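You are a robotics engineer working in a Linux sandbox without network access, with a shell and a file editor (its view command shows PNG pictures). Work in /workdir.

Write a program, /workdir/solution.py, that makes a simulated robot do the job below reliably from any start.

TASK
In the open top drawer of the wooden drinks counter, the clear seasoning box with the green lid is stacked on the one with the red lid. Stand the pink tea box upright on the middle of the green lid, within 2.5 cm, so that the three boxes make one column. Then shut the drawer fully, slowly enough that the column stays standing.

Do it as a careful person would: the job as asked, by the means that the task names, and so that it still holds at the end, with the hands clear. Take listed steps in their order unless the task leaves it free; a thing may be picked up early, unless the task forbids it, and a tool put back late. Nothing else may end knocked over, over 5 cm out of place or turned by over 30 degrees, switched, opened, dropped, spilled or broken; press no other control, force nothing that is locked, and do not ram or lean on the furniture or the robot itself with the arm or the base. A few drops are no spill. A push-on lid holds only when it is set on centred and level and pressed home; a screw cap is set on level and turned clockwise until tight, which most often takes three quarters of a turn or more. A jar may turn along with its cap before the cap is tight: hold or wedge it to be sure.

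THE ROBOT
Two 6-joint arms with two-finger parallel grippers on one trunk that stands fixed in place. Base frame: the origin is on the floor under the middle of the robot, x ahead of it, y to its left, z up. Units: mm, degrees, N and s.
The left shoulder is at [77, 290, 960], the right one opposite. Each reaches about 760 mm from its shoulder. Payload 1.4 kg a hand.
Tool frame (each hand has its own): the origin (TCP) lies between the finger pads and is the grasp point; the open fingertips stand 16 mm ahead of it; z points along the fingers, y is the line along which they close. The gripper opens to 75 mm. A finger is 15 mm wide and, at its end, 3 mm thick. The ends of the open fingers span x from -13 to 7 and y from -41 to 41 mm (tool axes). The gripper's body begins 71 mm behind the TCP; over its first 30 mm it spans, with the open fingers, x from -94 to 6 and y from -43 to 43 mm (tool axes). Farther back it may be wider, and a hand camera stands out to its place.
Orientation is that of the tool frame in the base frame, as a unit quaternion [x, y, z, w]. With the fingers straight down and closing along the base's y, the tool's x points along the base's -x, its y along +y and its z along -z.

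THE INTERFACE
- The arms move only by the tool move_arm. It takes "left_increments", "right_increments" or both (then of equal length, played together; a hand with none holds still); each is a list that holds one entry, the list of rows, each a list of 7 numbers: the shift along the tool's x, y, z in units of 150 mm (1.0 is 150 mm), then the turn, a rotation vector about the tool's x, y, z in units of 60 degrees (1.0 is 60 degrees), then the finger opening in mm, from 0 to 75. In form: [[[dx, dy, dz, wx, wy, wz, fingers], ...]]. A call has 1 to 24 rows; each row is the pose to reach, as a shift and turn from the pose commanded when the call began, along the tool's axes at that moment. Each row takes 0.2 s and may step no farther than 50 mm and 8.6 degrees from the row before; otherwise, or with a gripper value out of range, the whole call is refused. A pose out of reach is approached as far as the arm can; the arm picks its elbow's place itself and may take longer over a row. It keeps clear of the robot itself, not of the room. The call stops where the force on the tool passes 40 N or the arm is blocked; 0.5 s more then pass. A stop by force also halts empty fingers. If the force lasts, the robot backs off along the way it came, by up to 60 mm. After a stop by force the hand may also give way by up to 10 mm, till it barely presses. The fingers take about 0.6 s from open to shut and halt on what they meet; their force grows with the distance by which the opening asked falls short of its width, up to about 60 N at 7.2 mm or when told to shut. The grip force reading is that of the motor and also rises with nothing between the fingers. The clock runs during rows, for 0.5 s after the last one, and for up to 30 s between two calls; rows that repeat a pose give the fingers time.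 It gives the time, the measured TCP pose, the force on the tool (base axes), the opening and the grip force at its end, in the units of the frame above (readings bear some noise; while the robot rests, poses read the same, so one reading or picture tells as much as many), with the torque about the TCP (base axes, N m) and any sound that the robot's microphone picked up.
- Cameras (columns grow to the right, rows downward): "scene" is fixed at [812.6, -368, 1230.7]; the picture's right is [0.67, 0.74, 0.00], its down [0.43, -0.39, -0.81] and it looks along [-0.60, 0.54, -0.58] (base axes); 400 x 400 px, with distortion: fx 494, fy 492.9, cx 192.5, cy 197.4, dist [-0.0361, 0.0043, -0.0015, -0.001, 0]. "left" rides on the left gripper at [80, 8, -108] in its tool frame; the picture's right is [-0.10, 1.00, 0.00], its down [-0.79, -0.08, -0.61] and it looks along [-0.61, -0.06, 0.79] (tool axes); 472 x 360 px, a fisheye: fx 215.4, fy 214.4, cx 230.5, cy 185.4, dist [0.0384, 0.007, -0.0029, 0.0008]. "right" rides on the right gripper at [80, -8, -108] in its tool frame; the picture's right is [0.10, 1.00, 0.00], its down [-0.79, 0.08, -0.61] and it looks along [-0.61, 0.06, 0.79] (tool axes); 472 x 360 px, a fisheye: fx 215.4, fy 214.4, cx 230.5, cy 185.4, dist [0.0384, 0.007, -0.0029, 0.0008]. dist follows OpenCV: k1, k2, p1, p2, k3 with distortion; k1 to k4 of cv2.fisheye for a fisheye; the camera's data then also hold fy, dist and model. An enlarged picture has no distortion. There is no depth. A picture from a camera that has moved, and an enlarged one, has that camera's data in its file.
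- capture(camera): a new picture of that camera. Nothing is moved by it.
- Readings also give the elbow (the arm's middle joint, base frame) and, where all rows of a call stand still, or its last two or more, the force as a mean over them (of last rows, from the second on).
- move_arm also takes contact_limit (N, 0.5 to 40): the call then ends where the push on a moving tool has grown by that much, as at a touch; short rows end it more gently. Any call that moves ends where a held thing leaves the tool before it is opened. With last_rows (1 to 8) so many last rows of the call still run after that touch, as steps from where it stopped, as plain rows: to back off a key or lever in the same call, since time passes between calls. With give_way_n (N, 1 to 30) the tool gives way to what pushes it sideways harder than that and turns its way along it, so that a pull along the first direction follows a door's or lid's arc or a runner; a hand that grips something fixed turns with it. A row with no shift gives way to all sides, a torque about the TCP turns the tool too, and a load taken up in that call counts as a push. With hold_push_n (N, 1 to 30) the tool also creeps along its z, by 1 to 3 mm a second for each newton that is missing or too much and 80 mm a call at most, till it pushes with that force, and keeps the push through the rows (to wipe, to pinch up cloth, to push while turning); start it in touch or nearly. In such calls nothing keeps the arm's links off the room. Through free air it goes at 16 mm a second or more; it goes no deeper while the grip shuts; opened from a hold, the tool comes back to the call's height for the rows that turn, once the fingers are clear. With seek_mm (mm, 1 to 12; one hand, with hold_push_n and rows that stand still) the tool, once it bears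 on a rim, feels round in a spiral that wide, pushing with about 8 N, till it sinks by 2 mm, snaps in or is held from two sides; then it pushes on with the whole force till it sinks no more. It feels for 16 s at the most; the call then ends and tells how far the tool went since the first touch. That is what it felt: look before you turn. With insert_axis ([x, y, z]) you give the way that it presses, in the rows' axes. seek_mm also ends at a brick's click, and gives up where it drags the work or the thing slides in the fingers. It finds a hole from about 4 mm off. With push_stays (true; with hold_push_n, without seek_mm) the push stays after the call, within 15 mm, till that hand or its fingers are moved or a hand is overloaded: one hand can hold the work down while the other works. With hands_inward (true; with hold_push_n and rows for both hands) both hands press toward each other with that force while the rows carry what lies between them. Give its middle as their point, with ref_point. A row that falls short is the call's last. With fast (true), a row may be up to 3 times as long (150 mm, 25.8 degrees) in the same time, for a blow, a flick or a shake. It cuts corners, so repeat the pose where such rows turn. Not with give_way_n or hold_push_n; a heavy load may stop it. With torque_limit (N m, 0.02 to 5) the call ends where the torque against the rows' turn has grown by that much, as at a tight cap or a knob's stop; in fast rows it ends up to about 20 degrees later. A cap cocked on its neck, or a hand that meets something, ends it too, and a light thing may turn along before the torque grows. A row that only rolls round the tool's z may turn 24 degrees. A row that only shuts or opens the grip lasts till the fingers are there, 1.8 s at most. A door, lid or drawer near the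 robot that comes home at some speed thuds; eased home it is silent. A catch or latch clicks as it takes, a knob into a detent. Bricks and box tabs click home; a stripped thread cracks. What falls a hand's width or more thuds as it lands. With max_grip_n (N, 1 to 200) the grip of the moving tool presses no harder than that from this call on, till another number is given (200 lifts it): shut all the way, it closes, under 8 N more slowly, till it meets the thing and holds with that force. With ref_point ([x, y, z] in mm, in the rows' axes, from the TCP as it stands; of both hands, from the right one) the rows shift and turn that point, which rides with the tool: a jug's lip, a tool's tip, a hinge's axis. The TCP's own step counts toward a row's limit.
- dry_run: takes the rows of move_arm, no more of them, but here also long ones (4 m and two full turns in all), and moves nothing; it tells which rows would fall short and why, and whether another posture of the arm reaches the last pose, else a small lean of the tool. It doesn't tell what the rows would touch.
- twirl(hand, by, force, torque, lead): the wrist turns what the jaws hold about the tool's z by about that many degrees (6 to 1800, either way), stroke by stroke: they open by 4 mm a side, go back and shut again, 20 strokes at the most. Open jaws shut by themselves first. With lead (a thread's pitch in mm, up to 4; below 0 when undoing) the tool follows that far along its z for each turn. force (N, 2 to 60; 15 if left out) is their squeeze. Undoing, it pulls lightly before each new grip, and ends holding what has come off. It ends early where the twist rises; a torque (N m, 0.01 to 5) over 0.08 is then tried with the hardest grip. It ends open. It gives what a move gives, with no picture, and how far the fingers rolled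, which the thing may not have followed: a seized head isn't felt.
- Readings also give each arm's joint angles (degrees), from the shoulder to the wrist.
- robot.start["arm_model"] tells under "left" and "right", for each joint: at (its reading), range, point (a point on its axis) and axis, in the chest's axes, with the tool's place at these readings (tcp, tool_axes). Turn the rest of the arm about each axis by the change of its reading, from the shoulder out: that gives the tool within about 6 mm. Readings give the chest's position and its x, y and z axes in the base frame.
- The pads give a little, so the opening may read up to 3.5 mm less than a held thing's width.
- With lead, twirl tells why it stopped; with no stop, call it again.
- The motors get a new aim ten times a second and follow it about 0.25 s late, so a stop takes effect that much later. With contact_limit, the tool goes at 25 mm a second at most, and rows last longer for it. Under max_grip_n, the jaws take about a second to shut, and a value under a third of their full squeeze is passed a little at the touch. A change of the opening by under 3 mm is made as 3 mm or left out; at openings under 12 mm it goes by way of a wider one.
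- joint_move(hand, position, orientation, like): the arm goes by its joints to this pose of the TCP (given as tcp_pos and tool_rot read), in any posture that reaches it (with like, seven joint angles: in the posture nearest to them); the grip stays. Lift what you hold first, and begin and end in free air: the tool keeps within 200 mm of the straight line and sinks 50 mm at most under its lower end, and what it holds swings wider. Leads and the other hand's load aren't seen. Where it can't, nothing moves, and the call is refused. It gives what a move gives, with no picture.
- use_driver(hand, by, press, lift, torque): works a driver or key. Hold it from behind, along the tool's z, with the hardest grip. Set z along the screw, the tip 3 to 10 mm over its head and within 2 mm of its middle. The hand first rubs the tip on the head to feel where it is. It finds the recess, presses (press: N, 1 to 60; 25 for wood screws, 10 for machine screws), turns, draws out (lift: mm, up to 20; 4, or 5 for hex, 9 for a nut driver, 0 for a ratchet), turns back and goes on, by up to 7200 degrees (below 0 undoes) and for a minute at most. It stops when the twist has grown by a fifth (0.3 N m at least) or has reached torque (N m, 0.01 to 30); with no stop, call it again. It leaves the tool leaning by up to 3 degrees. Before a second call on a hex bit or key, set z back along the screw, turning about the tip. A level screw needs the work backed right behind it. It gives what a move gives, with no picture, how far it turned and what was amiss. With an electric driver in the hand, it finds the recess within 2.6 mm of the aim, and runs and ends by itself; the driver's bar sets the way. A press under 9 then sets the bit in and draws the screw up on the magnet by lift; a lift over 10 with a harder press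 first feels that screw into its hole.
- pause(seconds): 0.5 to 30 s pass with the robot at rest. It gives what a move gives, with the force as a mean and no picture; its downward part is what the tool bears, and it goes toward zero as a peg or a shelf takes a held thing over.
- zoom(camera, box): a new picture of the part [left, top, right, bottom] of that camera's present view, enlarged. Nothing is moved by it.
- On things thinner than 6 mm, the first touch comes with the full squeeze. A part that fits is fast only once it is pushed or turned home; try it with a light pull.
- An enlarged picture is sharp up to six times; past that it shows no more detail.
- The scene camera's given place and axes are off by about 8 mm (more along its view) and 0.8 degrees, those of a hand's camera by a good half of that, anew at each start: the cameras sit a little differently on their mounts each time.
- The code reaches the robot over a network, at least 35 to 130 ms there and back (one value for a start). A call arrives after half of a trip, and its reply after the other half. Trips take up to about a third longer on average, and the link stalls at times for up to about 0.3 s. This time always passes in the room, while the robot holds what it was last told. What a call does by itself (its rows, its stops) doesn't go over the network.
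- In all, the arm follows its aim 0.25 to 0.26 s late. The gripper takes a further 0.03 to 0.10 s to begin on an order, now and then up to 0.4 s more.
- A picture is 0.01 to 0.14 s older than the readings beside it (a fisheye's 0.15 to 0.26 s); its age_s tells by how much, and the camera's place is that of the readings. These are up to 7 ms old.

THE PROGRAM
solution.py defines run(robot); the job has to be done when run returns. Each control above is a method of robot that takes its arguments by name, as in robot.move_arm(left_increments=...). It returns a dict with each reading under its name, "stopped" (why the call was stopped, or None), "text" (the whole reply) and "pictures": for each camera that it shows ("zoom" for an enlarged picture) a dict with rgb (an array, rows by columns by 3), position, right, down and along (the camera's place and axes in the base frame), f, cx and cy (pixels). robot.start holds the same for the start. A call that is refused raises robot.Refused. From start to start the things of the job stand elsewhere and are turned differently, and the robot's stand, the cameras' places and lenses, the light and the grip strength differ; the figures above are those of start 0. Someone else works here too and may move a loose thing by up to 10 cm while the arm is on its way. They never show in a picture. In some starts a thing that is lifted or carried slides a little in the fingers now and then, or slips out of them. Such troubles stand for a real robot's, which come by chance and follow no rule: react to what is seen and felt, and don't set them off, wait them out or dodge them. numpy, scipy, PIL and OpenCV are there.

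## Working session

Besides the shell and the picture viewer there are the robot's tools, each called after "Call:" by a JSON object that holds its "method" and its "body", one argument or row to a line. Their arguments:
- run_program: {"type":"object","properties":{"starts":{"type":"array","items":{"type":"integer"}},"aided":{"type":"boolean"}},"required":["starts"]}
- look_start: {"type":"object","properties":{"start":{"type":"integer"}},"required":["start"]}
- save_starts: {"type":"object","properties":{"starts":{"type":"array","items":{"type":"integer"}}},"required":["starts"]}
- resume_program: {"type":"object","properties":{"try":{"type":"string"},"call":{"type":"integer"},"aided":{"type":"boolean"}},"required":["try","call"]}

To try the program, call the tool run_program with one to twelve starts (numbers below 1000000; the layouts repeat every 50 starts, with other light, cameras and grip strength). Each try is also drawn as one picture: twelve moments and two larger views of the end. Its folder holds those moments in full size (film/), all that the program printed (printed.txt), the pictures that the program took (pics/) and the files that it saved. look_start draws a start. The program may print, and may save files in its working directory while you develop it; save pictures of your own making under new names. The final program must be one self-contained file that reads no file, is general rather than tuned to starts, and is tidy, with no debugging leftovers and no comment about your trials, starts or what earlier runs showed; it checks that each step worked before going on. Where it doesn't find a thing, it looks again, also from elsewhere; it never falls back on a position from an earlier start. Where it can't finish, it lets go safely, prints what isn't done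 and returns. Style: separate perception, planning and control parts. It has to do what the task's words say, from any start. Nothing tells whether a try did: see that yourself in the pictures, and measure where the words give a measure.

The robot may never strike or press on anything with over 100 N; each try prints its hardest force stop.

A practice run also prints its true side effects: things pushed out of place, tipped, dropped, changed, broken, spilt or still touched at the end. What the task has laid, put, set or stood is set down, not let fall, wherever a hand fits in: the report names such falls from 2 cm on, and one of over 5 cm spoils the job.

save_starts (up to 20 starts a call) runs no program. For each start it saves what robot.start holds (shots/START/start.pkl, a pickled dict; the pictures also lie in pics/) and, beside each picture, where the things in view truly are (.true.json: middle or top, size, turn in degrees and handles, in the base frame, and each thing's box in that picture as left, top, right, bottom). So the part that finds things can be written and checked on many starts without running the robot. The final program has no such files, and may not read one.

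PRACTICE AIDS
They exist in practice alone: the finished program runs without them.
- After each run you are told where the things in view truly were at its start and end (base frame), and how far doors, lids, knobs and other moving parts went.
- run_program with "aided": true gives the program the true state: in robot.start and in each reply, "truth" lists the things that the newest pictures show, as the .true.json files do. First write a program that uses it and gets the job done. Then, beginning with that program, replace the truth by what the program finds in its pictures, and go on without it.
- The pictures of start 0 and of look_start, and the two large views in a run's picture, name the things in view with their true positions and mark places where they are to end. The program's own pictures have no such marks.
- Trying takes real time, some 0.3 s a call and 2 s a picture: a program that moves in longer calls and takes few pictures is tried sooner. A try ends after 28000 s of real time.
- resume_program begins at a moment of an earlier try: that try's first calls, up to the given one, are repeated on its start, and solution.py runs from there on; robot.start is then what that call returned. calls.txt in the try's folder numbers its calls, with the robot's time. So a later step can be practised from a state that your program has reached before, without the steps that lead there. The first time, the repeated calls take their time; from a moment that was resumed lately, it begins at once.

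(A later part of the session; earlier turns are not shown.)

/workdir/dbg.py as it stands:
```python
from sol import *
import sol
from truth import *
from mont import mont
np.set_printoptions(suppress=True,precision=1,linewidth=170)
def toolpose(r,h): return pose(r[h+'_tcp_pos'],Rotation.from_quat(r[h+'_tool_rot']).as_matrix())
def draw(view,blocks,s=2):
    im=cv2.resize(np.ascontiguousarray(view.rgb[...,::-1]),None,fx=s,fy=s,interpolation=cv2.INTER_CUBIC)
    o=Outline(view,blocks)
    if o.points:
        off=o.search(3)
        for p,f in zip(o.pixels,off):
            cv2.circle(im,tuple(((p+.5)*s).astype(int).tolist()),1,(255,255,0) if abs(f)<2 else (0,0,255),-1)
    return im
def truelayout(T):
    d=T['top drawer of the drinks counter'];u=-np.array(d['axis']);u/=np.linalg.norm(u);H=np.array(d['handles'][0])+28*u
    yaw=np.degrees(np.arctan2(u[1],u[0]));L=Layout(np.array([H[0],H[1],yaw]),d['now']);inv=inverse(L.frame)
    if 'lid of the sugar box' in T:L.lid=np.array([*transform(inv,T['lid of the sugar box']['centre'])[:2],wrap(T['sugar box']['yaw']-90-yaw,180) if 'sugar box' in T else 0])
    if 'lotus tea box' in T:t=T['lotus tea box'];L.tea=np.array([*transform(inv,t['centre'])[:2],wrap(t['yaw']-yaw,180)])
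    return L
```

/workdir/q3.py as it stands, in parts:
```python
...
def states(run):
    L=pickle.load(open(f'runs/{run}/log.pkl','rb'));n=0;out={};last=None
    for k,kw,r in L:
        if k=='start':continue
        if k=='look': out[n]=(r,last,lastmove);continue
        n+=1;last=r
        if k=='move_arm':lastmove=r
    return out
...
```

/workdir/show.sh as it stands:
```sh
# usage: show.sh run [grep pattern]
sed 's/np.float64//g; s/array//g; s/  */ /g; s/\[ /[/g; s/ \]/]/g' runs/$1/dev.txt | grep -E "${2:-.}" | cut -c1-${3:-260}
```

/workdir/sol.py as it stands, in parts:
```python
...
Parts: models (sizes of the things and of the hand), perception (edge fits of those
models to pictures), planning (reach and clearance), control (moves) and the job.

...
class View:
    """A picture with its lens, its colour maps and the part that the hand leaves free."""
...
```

```bash
cd /workdir; sh show.sh 015_start7 . 260 | tail -14; for k in 10 15 18 26; do echo == $k; sh show.sh 015_start$k "push|thud|40 N|Trying" 150 | tail -17 | cut -c1-190; done
```

```text
 #36 t69.1 left rows 3 d [1.7 -2.6 6.7] at [493.9, 43.7, 764.7] F [-3.9, 3.2, -1.3] gap 64.0 13.3 
 #37 t70.4 left rows 3 d [2.7 1.2 6.5] at [495.3, 43.1, 764.0] F [9.0, -6.2, 1.4] gap 64.0 13.6 
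 #38 t72.3 left rows 6 d [0. 0. 0.] at [495.9, 42.6, 763.3] F [-0.4, 0.7, 0.8] gap 74.9 0.1 {'max_grip_n': 16.0} 
 #39 t74.5 left rows 8 d [-2.1 2. -77.] at [479.4, 28.1, 822.4] F [7.0, -4.1, -1.9] gap 74.9 0.1 
 #40 t76.9 left rows 7 d [-25.4 104.3 -45.4] at [420.6, 106.8, 882.7] F [4.3, -2.5, 0.3] gap 74.9 0.1 
LOOK #41 ok d12 err [-3.1 -9.2 -0.7 -0.7 -3.4 1.5] at [128. 18.9 881.8] lid [132.2 -75.4 0.] op299 tea None 714.5 TRUE (([131.7, -78.5, 755.]), 0, 0) pa1.00/53 le1.00/355 ri0.58/356 wo0.59/272 li0.34/230 
 #42 t79.6 left rows 5 d [3.1 74. 3.3] at [367.0, 159.6, 884.6] F [4.7, -1.8, 0.7] gap 74.9 0.0 
LOOK #43 FAIL d6 err [-3.1 -9.2 -0.7 -0.7 -3.4 1.5] at [127.3 94.5 883.9] lid [132.2 -75.4 0.] op299 tea None 714.5 TRUE (([131.7, -78.5, 755.]), 0, 0) pa0.90/57 le0.97/296 ri0.49/292 wo0.61/268 
 #44 t82.2 left rows 7 d [-30.9 -120.5 -0.7] at [470.9, 94.1, 888.0] F [-3.5, 1.6, -0.4] gap 74.9 0.0 
LOOK #45 FAIL d11 err [-3.1 -9.2 -0.7 -0.7 -3.4 1.5] at [155. -25.3 887.3] lid [132.2 -75.4 0.] op299 tea None 714.5 TRUE (([131.7, -78.5, 755.]), 0, 0) le0.99/278 ri0.98/364 wo0.58/307 
 #46 t84.7 left rows 6 d [91.5 42.6 -13.2] at [374.9, 62.2, 884.6] F [4.5, -2.5, 0.5] gap 74.9 0.0 
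LOOK #47 FAIL d15 err [-3.1 -9.2 -0.7 -0.7 -3.4 1.5] at [64.5 19.9 883.9] lid [132.2 -75.4 0.] op299 tea None 714.5 TRUE (([131.7, -78.5, 755.]), 0, 0) pa0.99/716 le1.00/239 ri0.61/240 wo1.00/117 
Not done: the tea box was not found in the drawer.
 #48 t88.0 left rows 12 d [-75.4 287.5 -105.6] at [238.7, 318.8, 1001.2] F [0.8, -0.4, -0.2] gap 74.9 0.0 
== 10
PLAN plan_push ('left', [(([7.5, -4.3, -5.]), ([-12. , 51.9, 753.])), (([9.7, -2.6, -0.]), ([286.6, 49.1, 745.]))])
push 7.3 off [-1. 1.1 -5.4 0.1 -0.3 -1.1] F [-6.3 -3.8 -1.9]
push 18.3 off [1.7 -1.5 -5.4 -0.4 -0.4 -1.9] F [-13.4 0.1 -2.]
Trying again: the drawer stopped 284 mm short of shut.
PLAN plan_push ('left', [(([8.5, -4.9, -1.7]), ([-13.6, 52.9, 747.8])), (([9.7, -2.6, -0.]), ([268.3, 49.1, 745.]))])
push -0.3 off [0.5 -0.3 1.4 0.1 -1.2 -1.4] F [-9.7 -0.7 -2.5]
Trying again: the drawer stopped 284 mm short of shut.
PLAN plan_push ('left', [(([8.5, -4.9, -1.7]), ([-13.6, 52.9, 747.8])), (([9.7, -2.6, -0.]), ([268.3, 49.1, 745.]))])
push 0.1 off [1.5 -1.2 2.1 -0. -0.8 -1.6] F [-9.8 -0.7 -2.8]
Trying again: the drawer stopped 284 mm short of shut.
Not done: the drawer could not be pushed home.
== 15
 #71 t160.7 left rows 7 d [1. 2.5 3.9] at [596.3, 132.3, 743.0] F [-1.3, 0.0, -0.2] gap 0.4 0.2 ['stops so far: 1, the hardest at 40 N']
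push 5.0 off [-1.1 1.1 -3.5 -0.1 0.5 -0.] F [-0.9 0.9 -0.2]
 #72 t162.9 left rows 8 d [-0. 3.5 4.4] at [596.8, 132.4, 743.2] F [-3.5, -0.6, -1.9] gap 0.4 0.0 ['stops so far: 1, the hardest at 40 N']
push 5.4 off [-0.9 0.9 -3.3 0. 0.5 -0.2] F [-2.9 2. -1.9]
 #73 t165.2 left rows 8 d [0.2 3.3 4.3] at [597.4, 132.3, 743.6] F [-8.4, 0.6, 0.4] gap 0.4 0.0 ['stops so far: 1, the hardest at 40 N']
push 5.8 off [-0.6 0.6 -2.9 0.1 0.7 0.2] F [-5.6 6.3 0.4]
 #74 t167.4 left rows 8 d [0.7 2.8 4.1] at [597.6, 132.4, 743.8] F [-8.8, 0.1, 2.1] gap 0.2 0.0 ['stops so far: 1, the hardest at 40 N']
push 6.0 off [-0.6 0.5 -2.7 0.3 0.8 0.5] F [-6.2 6.3 2.1]
 #75 t169.6 left rows 8 d [0.8 2.6 4.1] at [598.1, 132.9, 744.0] F [-8.1, -1.8, -0.8] gap 0.2 0.1 ['stops so far: 1, the hardest at 40 N']
push 6.8 off [-0.6 0.5 -2.5 0.1 0.5 0.4] F [-7. 4.4 -0.8]
 #76 t171.8 left rows 8 d [0.8 2.4 4.1] at [598.3, 133.2, 744.3] F [-8.6, -4.4, -2.3] gap 0.2 0.0 ['stops so far: 1, the hardest at 40 N']
push 7.1 off [-0.6 0.6 -2.2 -0.1 0.5 0.4] F [-9.2 2.9 -2.3]
 #77 t173.8 left rows 7 d [0.7 2.1 4.1] at [598.5, 133.8, 744.3] F [-9.2, -5.9, -1.2] gap 0.2 0.0 ['stops so far: 1, the hardest at 40 N']
push 7.6 off [-0.8 0.8 -2.2 -0. 0.3 0.1] F [-10.7 2.3 -1.2]
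 #78 t176.0 left rows 8 d [-32.2 -17.3 -97.5] at [547.0, 80.0, 742.5] F [3.1, -1.8, -1.6] gap 0.4 0.1 ['stops so far: 1, the hardest at 40 N']
 #79 t178.2 left rows 6 d [0. 0. 0.] at [545.5, 80.8, 742.9] F [2.0, -1.6, -1.6] gap 74.8 0.0 {'max_grip_n': 16.0} ['stops so far: 1, the hardest at 4
 #80 t182.0 left rows 16 d [338.3 257.3 -188.9] at [233.1, 308.0, 1004.4] F [-1.9, -1.0, -3.4] gap 74.8 0.0 ['stops so far: 1, the hardest at 40 N']
== 18
 #193 t337.2 left rows 7 d [1.6 1.5 3.6] at [621.9, 138.2, 742.6] F [-0.3, -2.9, -0.1] gap 0.4 0.3 ['stops so far: 1, the hardest at 40 N']
push 9.1 off [0.3 -0.2 -3.7 0.1 0.2 -0.7] F [-2.3 -1.8 -0.1]
 #194 t339.4 left rows 8 d [1.4 3.9 3.5] at [622.0, 138.5, 742.0] F [-0.6, -2.9, -2.2] gap 0.4 0.3 ['stops so far: 1, the hardest at 40 N']
push 9.4 off [0.2 -0.1 -4.3 0.2 0.6 -0.6] F [-2.5 -1.6 -2.2]
 #195 t341.8 left rows 9 d [1.2 4.5 3.5] at [622.3, 138.8, 742.3] F [-4.0, -3.5, -1.7] gap 0.4 0.1 ['stops so far: 1, the hardest at 40 N']
push 9.9 off [0.2 -0.1 -4. 0.4 0.7 -0.2] F [-5.3 0.4 -1.7]
 #196 t344.2 left rows 9 d [1.1 4.2 3.6] at [622.2, 139.0, 742.4] F [-4.3, -4.0, -2.8] gap 0.0 0.1 ['stops so far: 1, the hardest at 40 N']
push 10.0 off [-0. 0. -3.9 0.4 0.7 -0.1] F [-5.9 0.3 -2.8]
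 #197 t346.3 left rows 8 d [0.9 4.1 3.7] at [622.6, 139.2, 742.4] F [-5.7, -4.4, -2.1] gap 0.0 0.0 ['stops so far: 1, the hardest at 40 N']
push 10.4 off [0.1 -0.1 -3.9 0.4 0.7 -0.1] F [-7.1 1. -2.1]
 #198 t348.5 left rows 8 d [0.9 4.1 3.7] at [623.1, 139.6, 742.8] F [-4.9, -5.2, -2.7] gap 0.0 0.0 ['stops so far: 1, the hardest at 40 N']
push 11.0 off [0.1 -0.1 -3.5 0.3 0.6 0.] F [-7.1 -0.1 -2.7]
 #199 t350.7 left rows 8 d [1. 3.7 3.7] at [623.3, 139.9, 742.7] F [-12.1, -3.8, -0.2] gap 0.0 0.0 ['stops so far: 1, the hardest at 40 N']
push 11.4 off [0.1 -0.1 -3.6 0.5 0.8 -0.1] F [-11.2 6. -0.2]
 #200 t353.1 left rows 9 d [-26.8 -23.5 -105.5] at [567.2, 85.5, 740.2] F [1.6, -0.3, -2.9] gap 0.4 0.0 ['stops so far: 1, the hardest at 40 N']
 #201 t355.3 left rows 6 d [0. 0. 0.] at [566.6, 86.1, 741.8] F [0.4, -0.1, -0.8] gap 74.9 0.0 {'max_grip_n': 16.0} ['stops so far: 1, the hardest at 
 #202 t359.9 left rows 20 d [368. 241.2 -175.] at [241.4, 310.4, 1001.8] F [0.9, -0.7, -1.2] gap 74.9 0.1 ['stops so far: 1, the hardest at 40 N']
== 26
 #99 t197.9 left rows 7 d [1. 0.4 3.9] at [607.4, 128.6, 748.1] F [-4.5, 1.9, 2.7] gap 0.2 0.0 ['stops so far: 1, the hardest at 40 N']
push -0.7 off [-0.5 0.5 -0.4 -0.1 0.1 0.1] F [-1.8 4.5 2.7]
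 #100 t199.8 left rows 7 d [0.4 0.4 4.1] at [607.9, 128.6, 748.0] F [-6.2, 1.7, 2.7] gap 0.2 0.1 ['stops so far: 1, the hardest at 40 N']
push -0.3 off [-0.3 0.2 -0.5 -0.1 0.2 0.5] F [-3.1 5.6 2.7]
 #101 t201.8 left rows 7 d [0.7 0.5 4.] at [608.2, 129.1, 748.3] F [-9.5, 1.9, 5.5] gap 0.2 0.2 ['stops so far: 1, the hardest at 40 N']
push 0.2 off [-0.4 0.3 -0.2 0.2 0.1 0.5] F [-5.3 8.1 5.5]
 #102 t203.8 left rows 7 d [0.7 0.2 4.] at [608.6, 129.4, 748.3] F [-4.0, -3.7, 0.3] gap 0.3 0.7 ['stops so far: 1, the hardest at 40 N']
push 0.7 off [-0.3 0.3 -0.2 0.1 -0.1 0.4] F [-5.4 0.3 0.3]
 #103 t205.7 left rows 7 d [0.8 0.2 4.] at [608.6, 129.6, 748.1] F [-2.7, -5.3, -2.4] gap 0.3 0.7 ['stops so far: 1, the hardest at 40 N']
push 0.9 off [-0.4 0.4 -0.4 -0.1 -0.4 0.2] F [-5.7 -1.8 -2.4]
 #104 t207.7 left rows 7 d [0.6 0.4 4.] at [608.9, 130.0, 748.1] F [-3.7, -6.8, -1.6] gap 0.3 0.8 ['stops so far: 1, the hardest at 40 N']
push 1.3 off [-0.5 0.5 -0.4 -0. -0.3 0.1] F [-7.4 -2.1 -1.6]
 #105 t209.6 left rows 7 d [0.6 0.4 4.] at [609.3, 130.3, 748.1] F [-9.7, -4.9, 0.6] gap 0.3 0.5 ['stops so far: 1, the hardest at 40 N']
push 1.8 off [-0.4 0.4 -0.4 0.1 -0.1 0.2] F [-10.3 3.5 0.6]
 #106 t211.6 left rows 7 d [-28.3 -3. -100.7] at [553.6, 74.9, 741.4] F [-0.7, 0.5, 0.9] gap 0.2 0.1 ['stops so far: 1, the hardest at 40 N']
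 #107 t214.2 left rows 6 d [0. 0. 0.] at [553.5, 74.9, 742.1] F [2.0, -2.5, -3.9] gap 75.0 0.0 {'max_grip_n': 16.0} ['stops so far: 1, the hardest at 
 #108 t218.8 left rows 20 d [357.6 264.8 -157.4] at [236.5, 314.1, 1002.3] F [-0.8, 0.1, -1.7] gap 75.0 0.0 ['stops so far: 1, the hardest at 40 N']
```

```bash
cd /workdir; for k in 15 18 26; do echo == $k; sh show.sh 015_start$k "." 250 | grep -B8 -m1 "passed its limit" | cut -c1-170; done; echo == 10; sh show.sh 015_start10 . 200 | grep -A12 -m1 plan_push
```

```text
== 15
 #58 t124.1 right rows 6 d [4.2 9.6 39.] at [545.9, 33.0, 759.3] F [-8.9, -7.6, 7.0] gap 0.4 0.1 
push 181.9 off [-2.7 2.2 2.9 0.3 -0.3 0.5] F [-11.7 0.9 7.]
 #59 t126.0 right rows 6 d [5.2 7.3 39.5] at [578.6, 62.2, 759.8] F [-5.7, -4.6, 2.5] gap 0.4 0.3 
push 225.9 off [-0.7 0.2 4.1 0.4 0. 0.9] F [-7.3 0.7 2.5]
 #60 t127.8 right rows 6 d [9.5 4.2 39.1] at [607.3, 93.0, 759.3] F [-11.5, -7.7, 7.5] gap 0.6 0.2 
push 268.0 off [-1.4 1.2 4.4 0.3 -0.9 0.1] F [-13.6 2.6 7.5]
 #61 t129.2 right rows 4 d [4. -0.9 19.7] at [622.7, 107.5, 759.2] F [-13.4, -8.6, 8.7] gap 0.6 1.0 ['heard: thud']
push 289.1 off [-0.8 0.7 4.6 0.2 -0.2 0.] F [-15.6 3.3 8.7]
 #62 t131.3 right rows 9 d [0.1 -3.8 5.] at [620.5, 109.2, 761.4] F [1.1, 1.4, -1.4] gap 0.4 0.0 stopped in row 8 (right hand): the force on the tool passed its limit at 
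== 18
 #175 t289.7 right rows 5 d [6.7 6. 31.3] at [607.0, 122.6, 748.8] F [-10.1, -7.6, 4.7] gap 0.4 0.1 
push 288.9 off [-0.1 -0. -0.7 -0. -0. 0.3] F [-12.5 1.9 4.7]
 #176 t291.7 right rows 7 d [1. 1.1 3.8] at [609.9, 125.4, 749.1] F [-9.0, -8.7, 3.9] gap 0.4 0.1 
push 292.9 off [0.1 -0.1 -0.3 -0.2 0.1 0.4] F [-12.5 0.3 3.9]
 #177 t293.7 right rows 7 d [1.1 0.7 3.8] at [612.3, 128.3, 748.6] F [-14.0, -11.4, 8.0] gap 0.4 0.0 
push 296.6 off [-0.1 0.1 -0.8 0.1 0.1 -0.3] F [-17.9 2. 8.]
 #178 t295.7 right rows 7 d [0.9 1.1 3.8] at [614.6, 130.7, 748.6] F [-17.2, -13.6, 7.3] gap 0.4 0.0 
push 300.0 off [-0.1 0.1 -0.7 0.4 -0.1 -0.1] F [-21.8 2.7 7.3]
 #179 t297.7 right rows 7 d [0.9 1.1 3.8] at [613.8, 130.3, 747.2] F [-0.1, -0.8, -0.1] gap 0.4 0.1 stopped in row 7 (right hand): the force on the tool passed its limit 
== 26
 #85 t159.7 right rows 6 d [8.9 8.3 38.3] at [595.4, 111.6, 751.6] F [-9.6, -10.1, 7.2] gap 0.0 0.1 
push 259.3 off [1.2 -1.4 1. 0.1 -0.3 -0.1] F [-13.9 -0.2 7.2]
 #86 t160.9 right rows 3 d [5.3 1.8 15.2] at [607.0, 124.2, 751.6] F [-9.4, -9.6, 5.3] gap 0.0 0.8 
push 276.4 off [1.1 -1.1 1.3 0.1 -0. -0.1] F [-13.4 -0. 5.3]
 #87 t162.8 right rows 7 d [2.5 -0.7 3.8] at [610.5, 128.2, 751.5] F [-8.1, -10.4, 6.8] gap 0.0 0.4 
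push 281.8 off [0.9 -1. 1.3 0. -0.2 -0.] F [-13.1 -1.5 6.8]
 #88 t164.8 right rows 7 d [2.2 -0.7 3.8] at [613.1, 131.2, 751.3] F [-11.8, -12.4, 7.1] gap 0.0 0.5 ['heard: thud']
push 285.7 off [0.8 -0.8 1.2 0. -0.2 -0.5] F [-17.1 -0.3 7.1]
 #89 t166.7 right rows 7 d [2. -0.6 3.8] at [614.0, 129.9, 751.7] F [-0.3, -0.2, 0.0] gap 0.0 0.0 stopped in row 7 (right hand): the force on the tool passed its limit at
== 10
PLAN plan_push ('left', [(([7.5, -4.3, -5.]), ([-12. , 51.9, 753.])), (([9.7, -2.6, -0.]), ([286.6, 49.1, 745.]))])
 #49 t102.6 right rows 24 d [333.6 13.2 -226.7] at [230.5, -306.6, 1004.7] F [1.8, 0.2, 1.9] gap 74.9 0.1 
 #50 t109.0 left rows 6 d [0. 0. 0.] at [227.6, 315.1, 999.4] F [1.6, -0.2, 0.3] gap 0.8 0.1 {'max_grip_n': 16.0} 
 #51 t115.2 left rows 24 d [-141.1 -355.5 186.] at [359.7, -38.7, 809.1] F [-1.5, 11.1, 1.7] gap 0.8 0.1 
 #52 t117.0 left rows 6 d [-61.8 -56.6 30.9] at [378.1, -105.6, 751.6] F [-2.1, 10.0, 3.2] gap 0.8 0.0 
 #53 t118.4 left rows 4 d [14.3 12. 18.2] at [391.1, -85.5, 741.5] F [1.2, -7.6, -1.4] gap 0.8 0.1 
 #54 t120.3 left rows 6 d [17.1 27.4 25.3] at [409.8, -69.0, 746.3] F [-1.7, -7.2, -1.9] gap 0.8 0.1 
push 7.3 off [-1. 1.1 -5.4 0.1 -0.3 -1.1] F [-6.3 -3.8 -1.9]
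 #55 t122.1 left rows 6 d [17.2 21.5 28.7] at [420.2, -63.9, 746.0] F [-9.5, -9.5, -2.0] gap 0.4 0.1 
push 18.3 off [1.7 -1.5 -5.4 -0.4 -0.4 -1.9] F [-13.4 0.1 -2.]
 #56 t124.6 left rows 9 d [-50.1 -65.4 -98.7] at [363.0, -119.9, 753.1] F [1.3, -7.2, -2.0] gap 0.8 0.1 
Trying again: the drawer stopped 284 mm short of shut.
PLAN plan_push ('left', [(([8.5, -4.9, -1.7]), ([-13.6, 52.9, 747.8])), (([9.7, -2.6, -0.]), ([268.3, 49.1, 745.]))])
```

View /workdir/runs/015_start7/o_041.png

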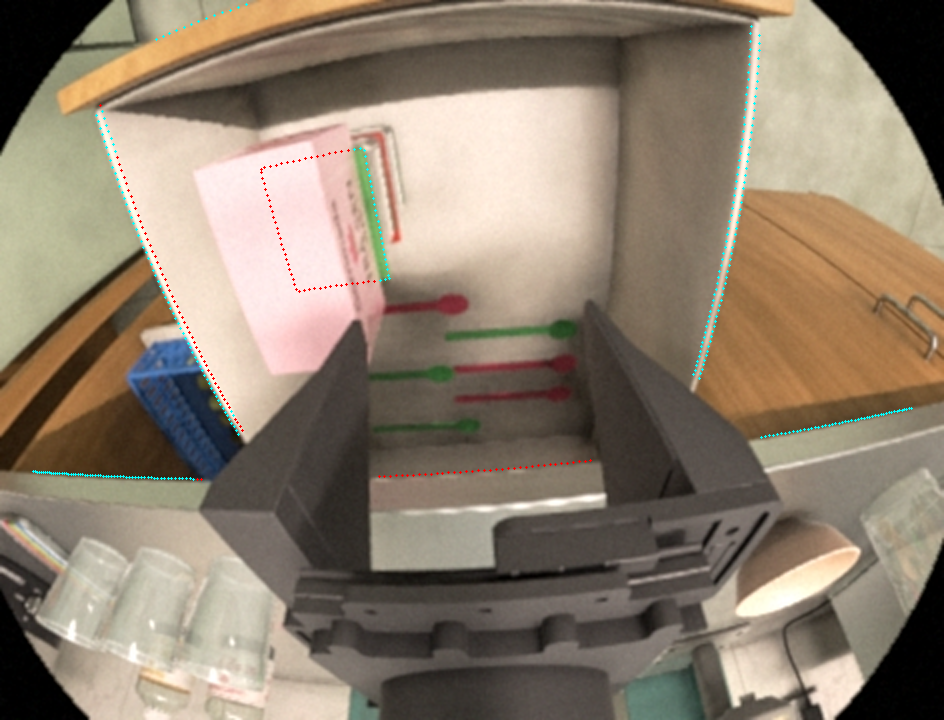

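```bash
cd /workdir; cat > q7.py <<'E'
from q3 import *
S=states('015_start7')
for n in (41,43,45,47,5):
    st,cap,mv=S[n];v=View(cap['pictures']['left'])
    if n==41:
        for (x,y) in((130,110),(150,160),(170,90),(185,160),(240,100),(340,100),(100,90),(250,200),(40,290),(400,280)):
            print((x,y),v.rgb[y-2:y+3,x-2:x+3].reshape(-1,3).mean(0),'%.3f %.3f'%(v.magenta[y-2:y+3,x-2:x+3].mean(),v.warm[y,x]))
    cv2.imwrite(f'/tmp/m{n}.png',np.hstack([v.rgb[...,::-1],np.repeat(np.clip(v.magenta*1500+40,0,255).astype(np.uint8)[...,None],3,2)]))
cv2.imwrite('m.png',np.vstack([cv2.imread(f'/tmp/m{n}.png') for n in(41,43,5)]))
E
python q7.py; sh show.sh 015_start26 "LOOK|FOUND" 150 | cut -c1-130 | grep -o "^LOOK #[0-9]* [a-zA-Z]*\|op[0-9][0-9]*" | tr '\n' ' '; echo;  sh show.sh 015_start18 "PLAN|Trying|HELD" 300 | cut -c1-300 | sed 's/err.*lid \[/ lid [/'
```

```text
(130, 110) [253.4 225.7 224.7] 0.055 -0.043
(150, 160) [253.1 207.  205.9] 0.097 0.046
(170, 90) [237.8 197.1 188.1] 0.073 0.066
(185, 160) [181.4 131.5 124. ] 0.134 0.208
(240, 100) [253.9 235.2 218.4] 0.005 -0.011
(340, 100) [130.4 114.7  97.7] -0.004 0.106
(100, 90) [254.3 236.7 234.1] 0.031 -0.084
(250, 200) [89.5 59.6 54.4] 0.165 0.262
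(40, 290) [208.  204.1 184.1] -0.036 -0.048
(400, 280) [157.  129.9 107.8] 0.018 0.216
LOOK #5 ok op293 LOOK #7 ok op293 LOOK #9 ok op294 LOOK #11 ok op293 LOOK #13 ok op293 LOOK #15 ok op293 LOOK #17 ok op292 LOOK #27 ok op291 LOOK #29 ok op291 LOOK #31 ok op290 LOOK #33 ok op290 LOOK #42 ok op291 LOOK #45 ok op291 LOOK #47 ok op291 LOOK #49 ok op291 LOOK #51 ok op290 LOOK #53 ok op290 LOOK #58 FAIL op290 LOOK #60 ok op290 LOOK #62 ok op290 LOOK #64 ok op290 LOOK #66 ok op290 LOOK #74 ok op289 
PLAN left m0.3 z [1.4 -3.4 -9.3] x [-9.9 -0.5 -1.3] p [4.7 19.5 40.5] shift [17.7 17.7 0.] 0.5s
PLAN left m0.5 z [1.4 -3.4 -9.3] x [-9.9 -0.5 -1.3] p [4.7 19.5 40.5] shift [17.7 17.7 0.] 0.5s
PLAN left m0.4 z [0.5 -3.6 -9.3] x [-9.7 1.9 -1.3] p [-11.5 17.1 40.5] shift [-2.7 12.9 0.] 0.9s
PLAN left m0.4 z [2.8 -3.3 -9.] x [-9.6 -0.9 -2.6] p [-10.7 19.7 40.9] shift [25. 0. 0.] 0.4s
PLAN right m-0.8 z [5.4 0. -8.4] x [-8.4 0. -5.4] p [-24. 0. 11.5] shift None 0.7s
PLAN left m0.2 z [3.2 -4. -8.6] x [-9.2 0.9 -3.8] p [-3.1 18.5 41.1] shift [-21.7 12.5 0.] 0.4s
PLAN left m0.4 z [1.9 -3.9 -9.] x [-9.6 1.4 -2.6] p [-26.8 17.9 40.9] shift [12.7 13.2 0.] 0.3s
PLAN right m-0.5 z [7.1 0. -7.1] x [-7.1 0. -7.1] p [-24. 0. 11.5] shift None 0.8s
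PLAN right m-0.4 z [7.1 0. -7.1] x [-7.1 0. -7.1] p [-24. 0. 11.5] shift None 0.9s
LOOK #90 FAIL d7  lid [133.4 -75.6 -0.3] op302 tea None 574.0 TRUE (([218.7, 42.4, 636.]), 4, 1) wo0.93/47 li1.00/52 ('HELD', ([-2.6, 0.2, 29.5]), 'box', ([221.7, 40.2, 632.4]), ([0.6, 3.7, 3.6]))
LOOK #92 ok d11  lid [133.4 -75.6 -0.3] op302 tea None 574.0 TRUE (([216.6, 41.7, 739.]), 2, 0) wo1.00/276 li1.00/184 ('HELD', ([-4.8, 0.5, 26.3]), 'box', ([219.2, 41.4, 737.7]), ([0.2, -1.9, 1.9]))
LOOK #94 ok d7  lid [133.4 -75.5 -0.3] op302 tea None 574.0 TRUE (([126.7, 42.4, 783.]), 0, 2) pa0.00/200 le0.94/266 ri0.49/179 wo1.00/222 li1.00/84 ('HELD', ([-14.7, 0.2, 16.7]), 'box', ([126.9, 43.2, 795.7]), ([0.2, -2.3, 0.1]))
LOOK #96 ok d8  lid [133.4 -75.5 -0.3] op302 tea None 574.0 TRUE (([125.3, -77.8, 772.]), -1, 0) pa0.00/218 le0.48/188 ri0.90/229 wo1.00/210 ('HELD', ([-26.5, 0.8, 6.5]), 'box', ([124.5, -72.9, 801.5]), ([-0.3, 2.6, 0.1]))
LOOK #98 ok d4  lid [133.4 -75.5 -0.3] op302 tea None 574.0 TRUE (([132.4, -82. , 756.]), -1, 2) pa0.86/165 le0.49/175 ri0.92/229 wo1.00/189 ('HELD', ([-33.2, 0.7, 2.9]), 'box', ([137.7, -76.1, 793.2]), ([-0.5, 10.6, -0.6]))
Trying again: the place for the tea box is out of reach with this grasp.
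LOOK #100 ok d3  lid [133.4 -75.5 -0.3] op302 tea None 574.0 TRUE (([132.4, -82. , 756.]), -1, 2) pa0.86/166 le0.49/172 ri0.92/229 wo1.00/189 ('HELD', ([-34.1, 0.8, 1.4]), 'box', ([137.5, -75.5, 794.7]), ([-0.6, 9.5, -0.8]))
LOOK #102 ok d5  lid [133.4 -75.4 -0.2] op302 tea None 574.0 TRUE (([165.6, -55.9, 772.]), 2, 3) le1.00/182 ri0.92/266 wo1.00/236 li0.99/228 ('HELD', ([-1.7, 0.3, 29.2]), 'box', ([168. , -55.3, 770.7]), ([0.5, 0.7, 2.3]))
LOOK #104 ok d5  lid [133.4 -75.4 -0.2] op302 tea None 574.0 TRUE (([187.6, -12.7, 762.]), 7, 3) le0.99/229 ri0.88/175 wo1.00/285 li1.00/189 ('HELD', ([-1.9, 0.6, 29.4]), 'box', ([187. , -12.1, 760.8]), ([0.4, 1.7, 7.4]))
LOOK #106 ok d6  lid [133.4 -75.3 -0.3] op302 tea None 574.0 TRUE (([209.5, 20.5, 685.]), 15, 5) wo1.00/76 li0.97/265 ('HELD', ([1.7, 0.2, 33.1]), 'box', ([210.1, 21.2, 681.6]), ([-0.8, 3.8, 14.7]))
LOOK #108 FAIL d5  lid [133.4 -75.3 -0.3] op302 tea None 574.0 TRUE (([222.9, 38.2, 642.]), 20, 6) wo0.75/33 li1.00/58 ('HELD', ([4.7, -0.3, 34.5]), 'box', ([223.6, 39.2, 638.1]), ([-1.1, 4.8, 20.1]))
LOOK #110 FAIL d9  lid [133.4 -75.3 -0.3] op302 tea None 574.0 TRUE (([220.1, 43.8, 634.]), -3, 1) wo0.87/48 li1.00/60 ('HELD', ([4.9, -0.1, 34.9]), 'box', ([220.9, 42.8, 631.7]), ([-0.1, -2. , -3.3]))
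LOOK #112 FAIL d11  lid [133.4 -75.3 -0.3] op302 tea None 574.0 TRUE (([222.9, 43.8, 639.]), 9, 1) wo1.00/50 li1.00/59 ('HELD', ([4.7, -0.2, 34.5]), 'box', ([222.7, 40.6, 636.3]), ([-0. , -0.8, 8.6]))
LOOK #114 FAIL d13  lid [133.4 -75.3 -0.3] op302 tea None 574.0 TRUE (([221.5, 43.8, 637.]), -3, 1) wo0.89/52 li0.92/66 ('HELD', ([4.9, -0.1, 35.]), 'box', ([222.4, 42.8, 634.3]), ([0. , -2.1, -3.6]))
LOOK #116 ok d15  lid [133.4 -75.4 -0.2] op302 tea None 574.0 TRUE (([221.5, 42.4, 634.]), 9, 4) wo1.00/52 li1.00/69 ('HELD', ([10.8, -0.3, 37.5]), 'box', ([221.8, 44.5, 629.2]), ([-0.2, 2.9, 7.8]))
LOOK #118 FAIL d6  lid [133.4 -75.4 -0.2] op302 tea None 574.0 TRUE (([213. , 38.2, 639.]), -11, 3) wo0.92/40 li1.00/82 ('HELD', ([10.4, -0.1, 38.2]), 'box', ([214.2, 41.4, 635.1]), ([-0.2, 1. , -11.9]))
LOOK #120 ok d10  lid [133.4 -75.4 -0.2] op302 tea None 574.0 TRUE (([223.6, 46. , 648.]), 13, 2) wo1.00/53 li0.93/76 ('HELD', ([10.4, -0.5, 37.5]), 'box', ([224.1, 46.1, 644.1]), ([0.3, 0.5, 11.7]))
Trying again: the hand did not get to its place.
LOOK #122 ok d3  lid [133.4 -75.4 -0.2] op303 tea None 574.0 TRUE (([223.6, 46. , 648.]), 13, 2) wo1.00/56 li1.00/76 ('HELD', ([10.5, -0.7, 37.]), 'box', ([223.5, 45.7, 644.2]), ([0.3, 0.7, 11.4]))
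LOOK #124 FAIL d7  lid [133.4 -75.4 -0.2] op303 tea None 574.0 TRUE (([213. , 39.6, 636.]), -10, 3) wo0.96/41 li1.00/73 ('HELD', ([10.6, -0.6, 38.]), 'box', ([212.9, 41.4, 632.2]), ([-0.2, 1.4, -11.6]))
LOOK #126 FAIL d8  lid [133.4 -75.4 -0.2] op303 tea None 574.0 TRUE (([213. , 39.6, 637.]), -2, 3) wo0.86/55 li1.00/68 ('HELD', ([10.7, -0.9, 37.8]), 'box', ([213.1, 39. , 633.9]), ([0.5, 1.4, -4.3]))
LOOK #128 FAIL d9  lid [133.4 -75.4 -0.2] op303 tea None 574.0 TRUE (([213.7, 41.7, 637.]), -9, 2) wo0.96/43 li1.00/78 ('HELD', ([10.6, -0.9, 37.8]), 'box', ([213.5, 42.9, 633.3]), ([-0.1, 1.2, -11.5]))
LOOK #130 ok d10  lid [133.4 -75.4 -0.2] op303 tea None 574.0 TRUE (([214.4, 39.6, 640.]), -2, 2) wo0.85/61 li1.00/74 ('HELD', ([10.5, -0.9, 37.7]), 'box', ([215.3, 39.1, 636.9]), ([0.3, 0.8, -3.7]))
PLAN right m-0.1 z [6.3 0. -7.8] x [-7.8 0. -6.3] p [-32. 0. 11.5] shift None 0.7s
LOOK #150 FAIL d7  lid [133.2 -75.5 -0.4] op302 tea None 574.0 TRUE (([218. , 38.9, 638.]), -2, 0) wo1.00/49 li0.54/63 ('HELD', ([-15.9, 0.4, 31.5]), 'box', ([221.3, 36.5, 637.8]), ([0.2, -1.6, -2.2]))
LOOK #152 ok d11  lid [133.2 -75.6 -0.5] op302 tea None 574.0 TRUE (([210.9, 40.3, 744.]), -1, 2) wo1.00/167 li1.00/224 ('HELD', ([-16.6, 0.6, 30.1]), 'box', ([213.5, 41.1, 742.4]), ([0.1, 0.9, -1.3]))
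LOOK #154 ok d7  lid [133.7 -75.5 -0.5] op301 tea None 574.0 TRUE (([126.7, 38.2, 783.]), -1, 3) pa1.00/301 le1.00/279 ri0.49/200 wo1.00/188 li0.99/264 ('HELD', ([-16.9, 0.5, 30.2]), 'box', ([131.2, 39.2, 781.1]), ([0.5, 2.2, -0.7]))
LOOK #156 ok d8  lid [134. -75.3 -0.5] op301 tea None 574.0 TRUE (([128.9, -78.5, 786.]), -2, 2) pa0.97/289 le0.72/189 ri0.97/310 wo1.00/201 li0.98/113 ('HELD', ([-16.6, 0.7, 30.6]), 'box', ([132.8, -75.8, 784.9]), ([-0.4, 0.7, -1.5]))
PLAN plan_push ('right', [(([8.7, 0. , -5.]), ([-13.9, 45. , 753.])), (([9.5, -2.5, -1.7]), ([286.5, 49.1, 747.8]))])
Trying again: stopped in row 7 (right hand): the force on the tool passed its limit at 40 N (the readings are from after the stop); the commanded pose is now the measured one.
PLAN plan_push ('left', [(([9.7, -2.6, -0.]), ([-15.5, 49.1, 745.])), (([9.7, -2.6, -0.]), ([-13.6, 49.1, 745.]))])
```

View /workdir/m.png

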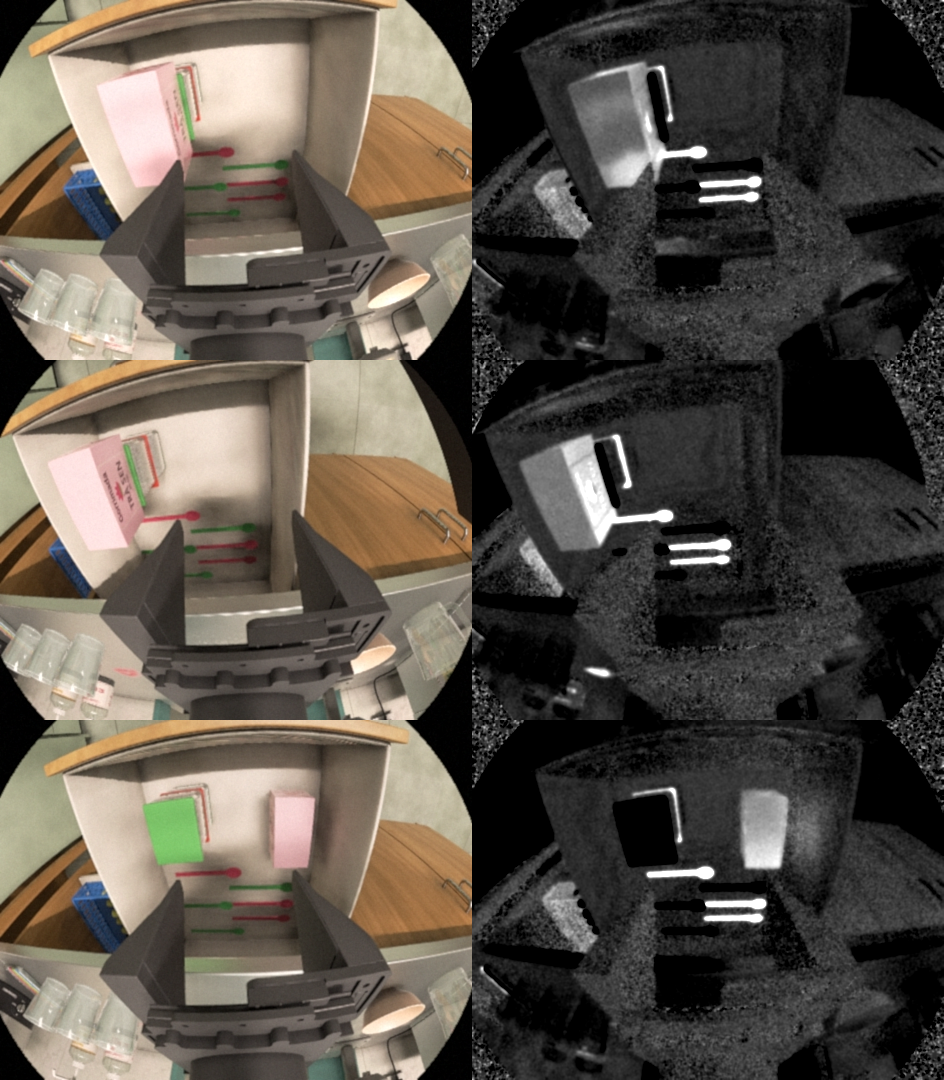

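```bash
cd /workdir; sh show.sh 015_start26 "LOOK #(5|27|74) |FOUND" 260; python -c "
import cv2,numpy as np
ims=[cv2.resize(cv2.imread(f),None,fx=.62,fy=.62,interpolation=cv2.INTER_AREA) for f in ['runs/015_start18/o_092.png','runs/015_start18/o_094.png','runs/015_start18/o_096.png','runs/015_start26/o_005.png']]
cv2.imwrite('m.png',np.vstack([np.hstack(ims[:2]),np.hstack(ims[2:])]))"
```

```text
FOUND Layout(drawer=([419.8, -67.8, 45.6]), opening=(299.9253809597463), lid=([131.7, -75. , 0.]), tea=([117.2, 39.1, 0.2]), tea_size=(130.0, 65.0, 75.0), tea_foot=574.0) TRUE [415.4 -72.6]
LOOK #5 ok d30 err [-1.8 0.5 -2.2 1.7 0.3 1.6] at [107.8 52.8 881.8] lid [122. -75.9 -0.1] op293 tea [107.4 39.3 0.2] 574.0 TRUE (([117.6, 40.3, 611.]), 0, 0) pa0.48/349 le1.00/318 ri0.99/326 wo0.60/268 li1.00/214 te1.00/231 
LOOK #27 ok d16 err [-3.5 -0.6 -4.7 1.3 0.6 1.1] at [105.2 51.4 879.3] lid [120.8 -75.6 0.1] op291 tea [177.8 81.7 -18.1] 574.0 TRUE (([189., 82., 611.]), -18, 0) pa0.43/357 le1.00/325 ri0.99/323 wo0.62/271 li1.00/214 te0.87/230 
LOOK #74 ok d12 err [-5.9 -3.9 -2.3 -0.4 0.2 -0.8] at [80.6 19.2 881.1] lid [121. -76.1 -0.6] op289 tea [124.2 -79.4 0.9] 714.5 TRUE (([134.5, -78.5, 755.]), 1, 0) pa0.00/521 le1.00/282 ri0.93/313 wo0.62/280 li0.96/69 te0.93/314 
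```

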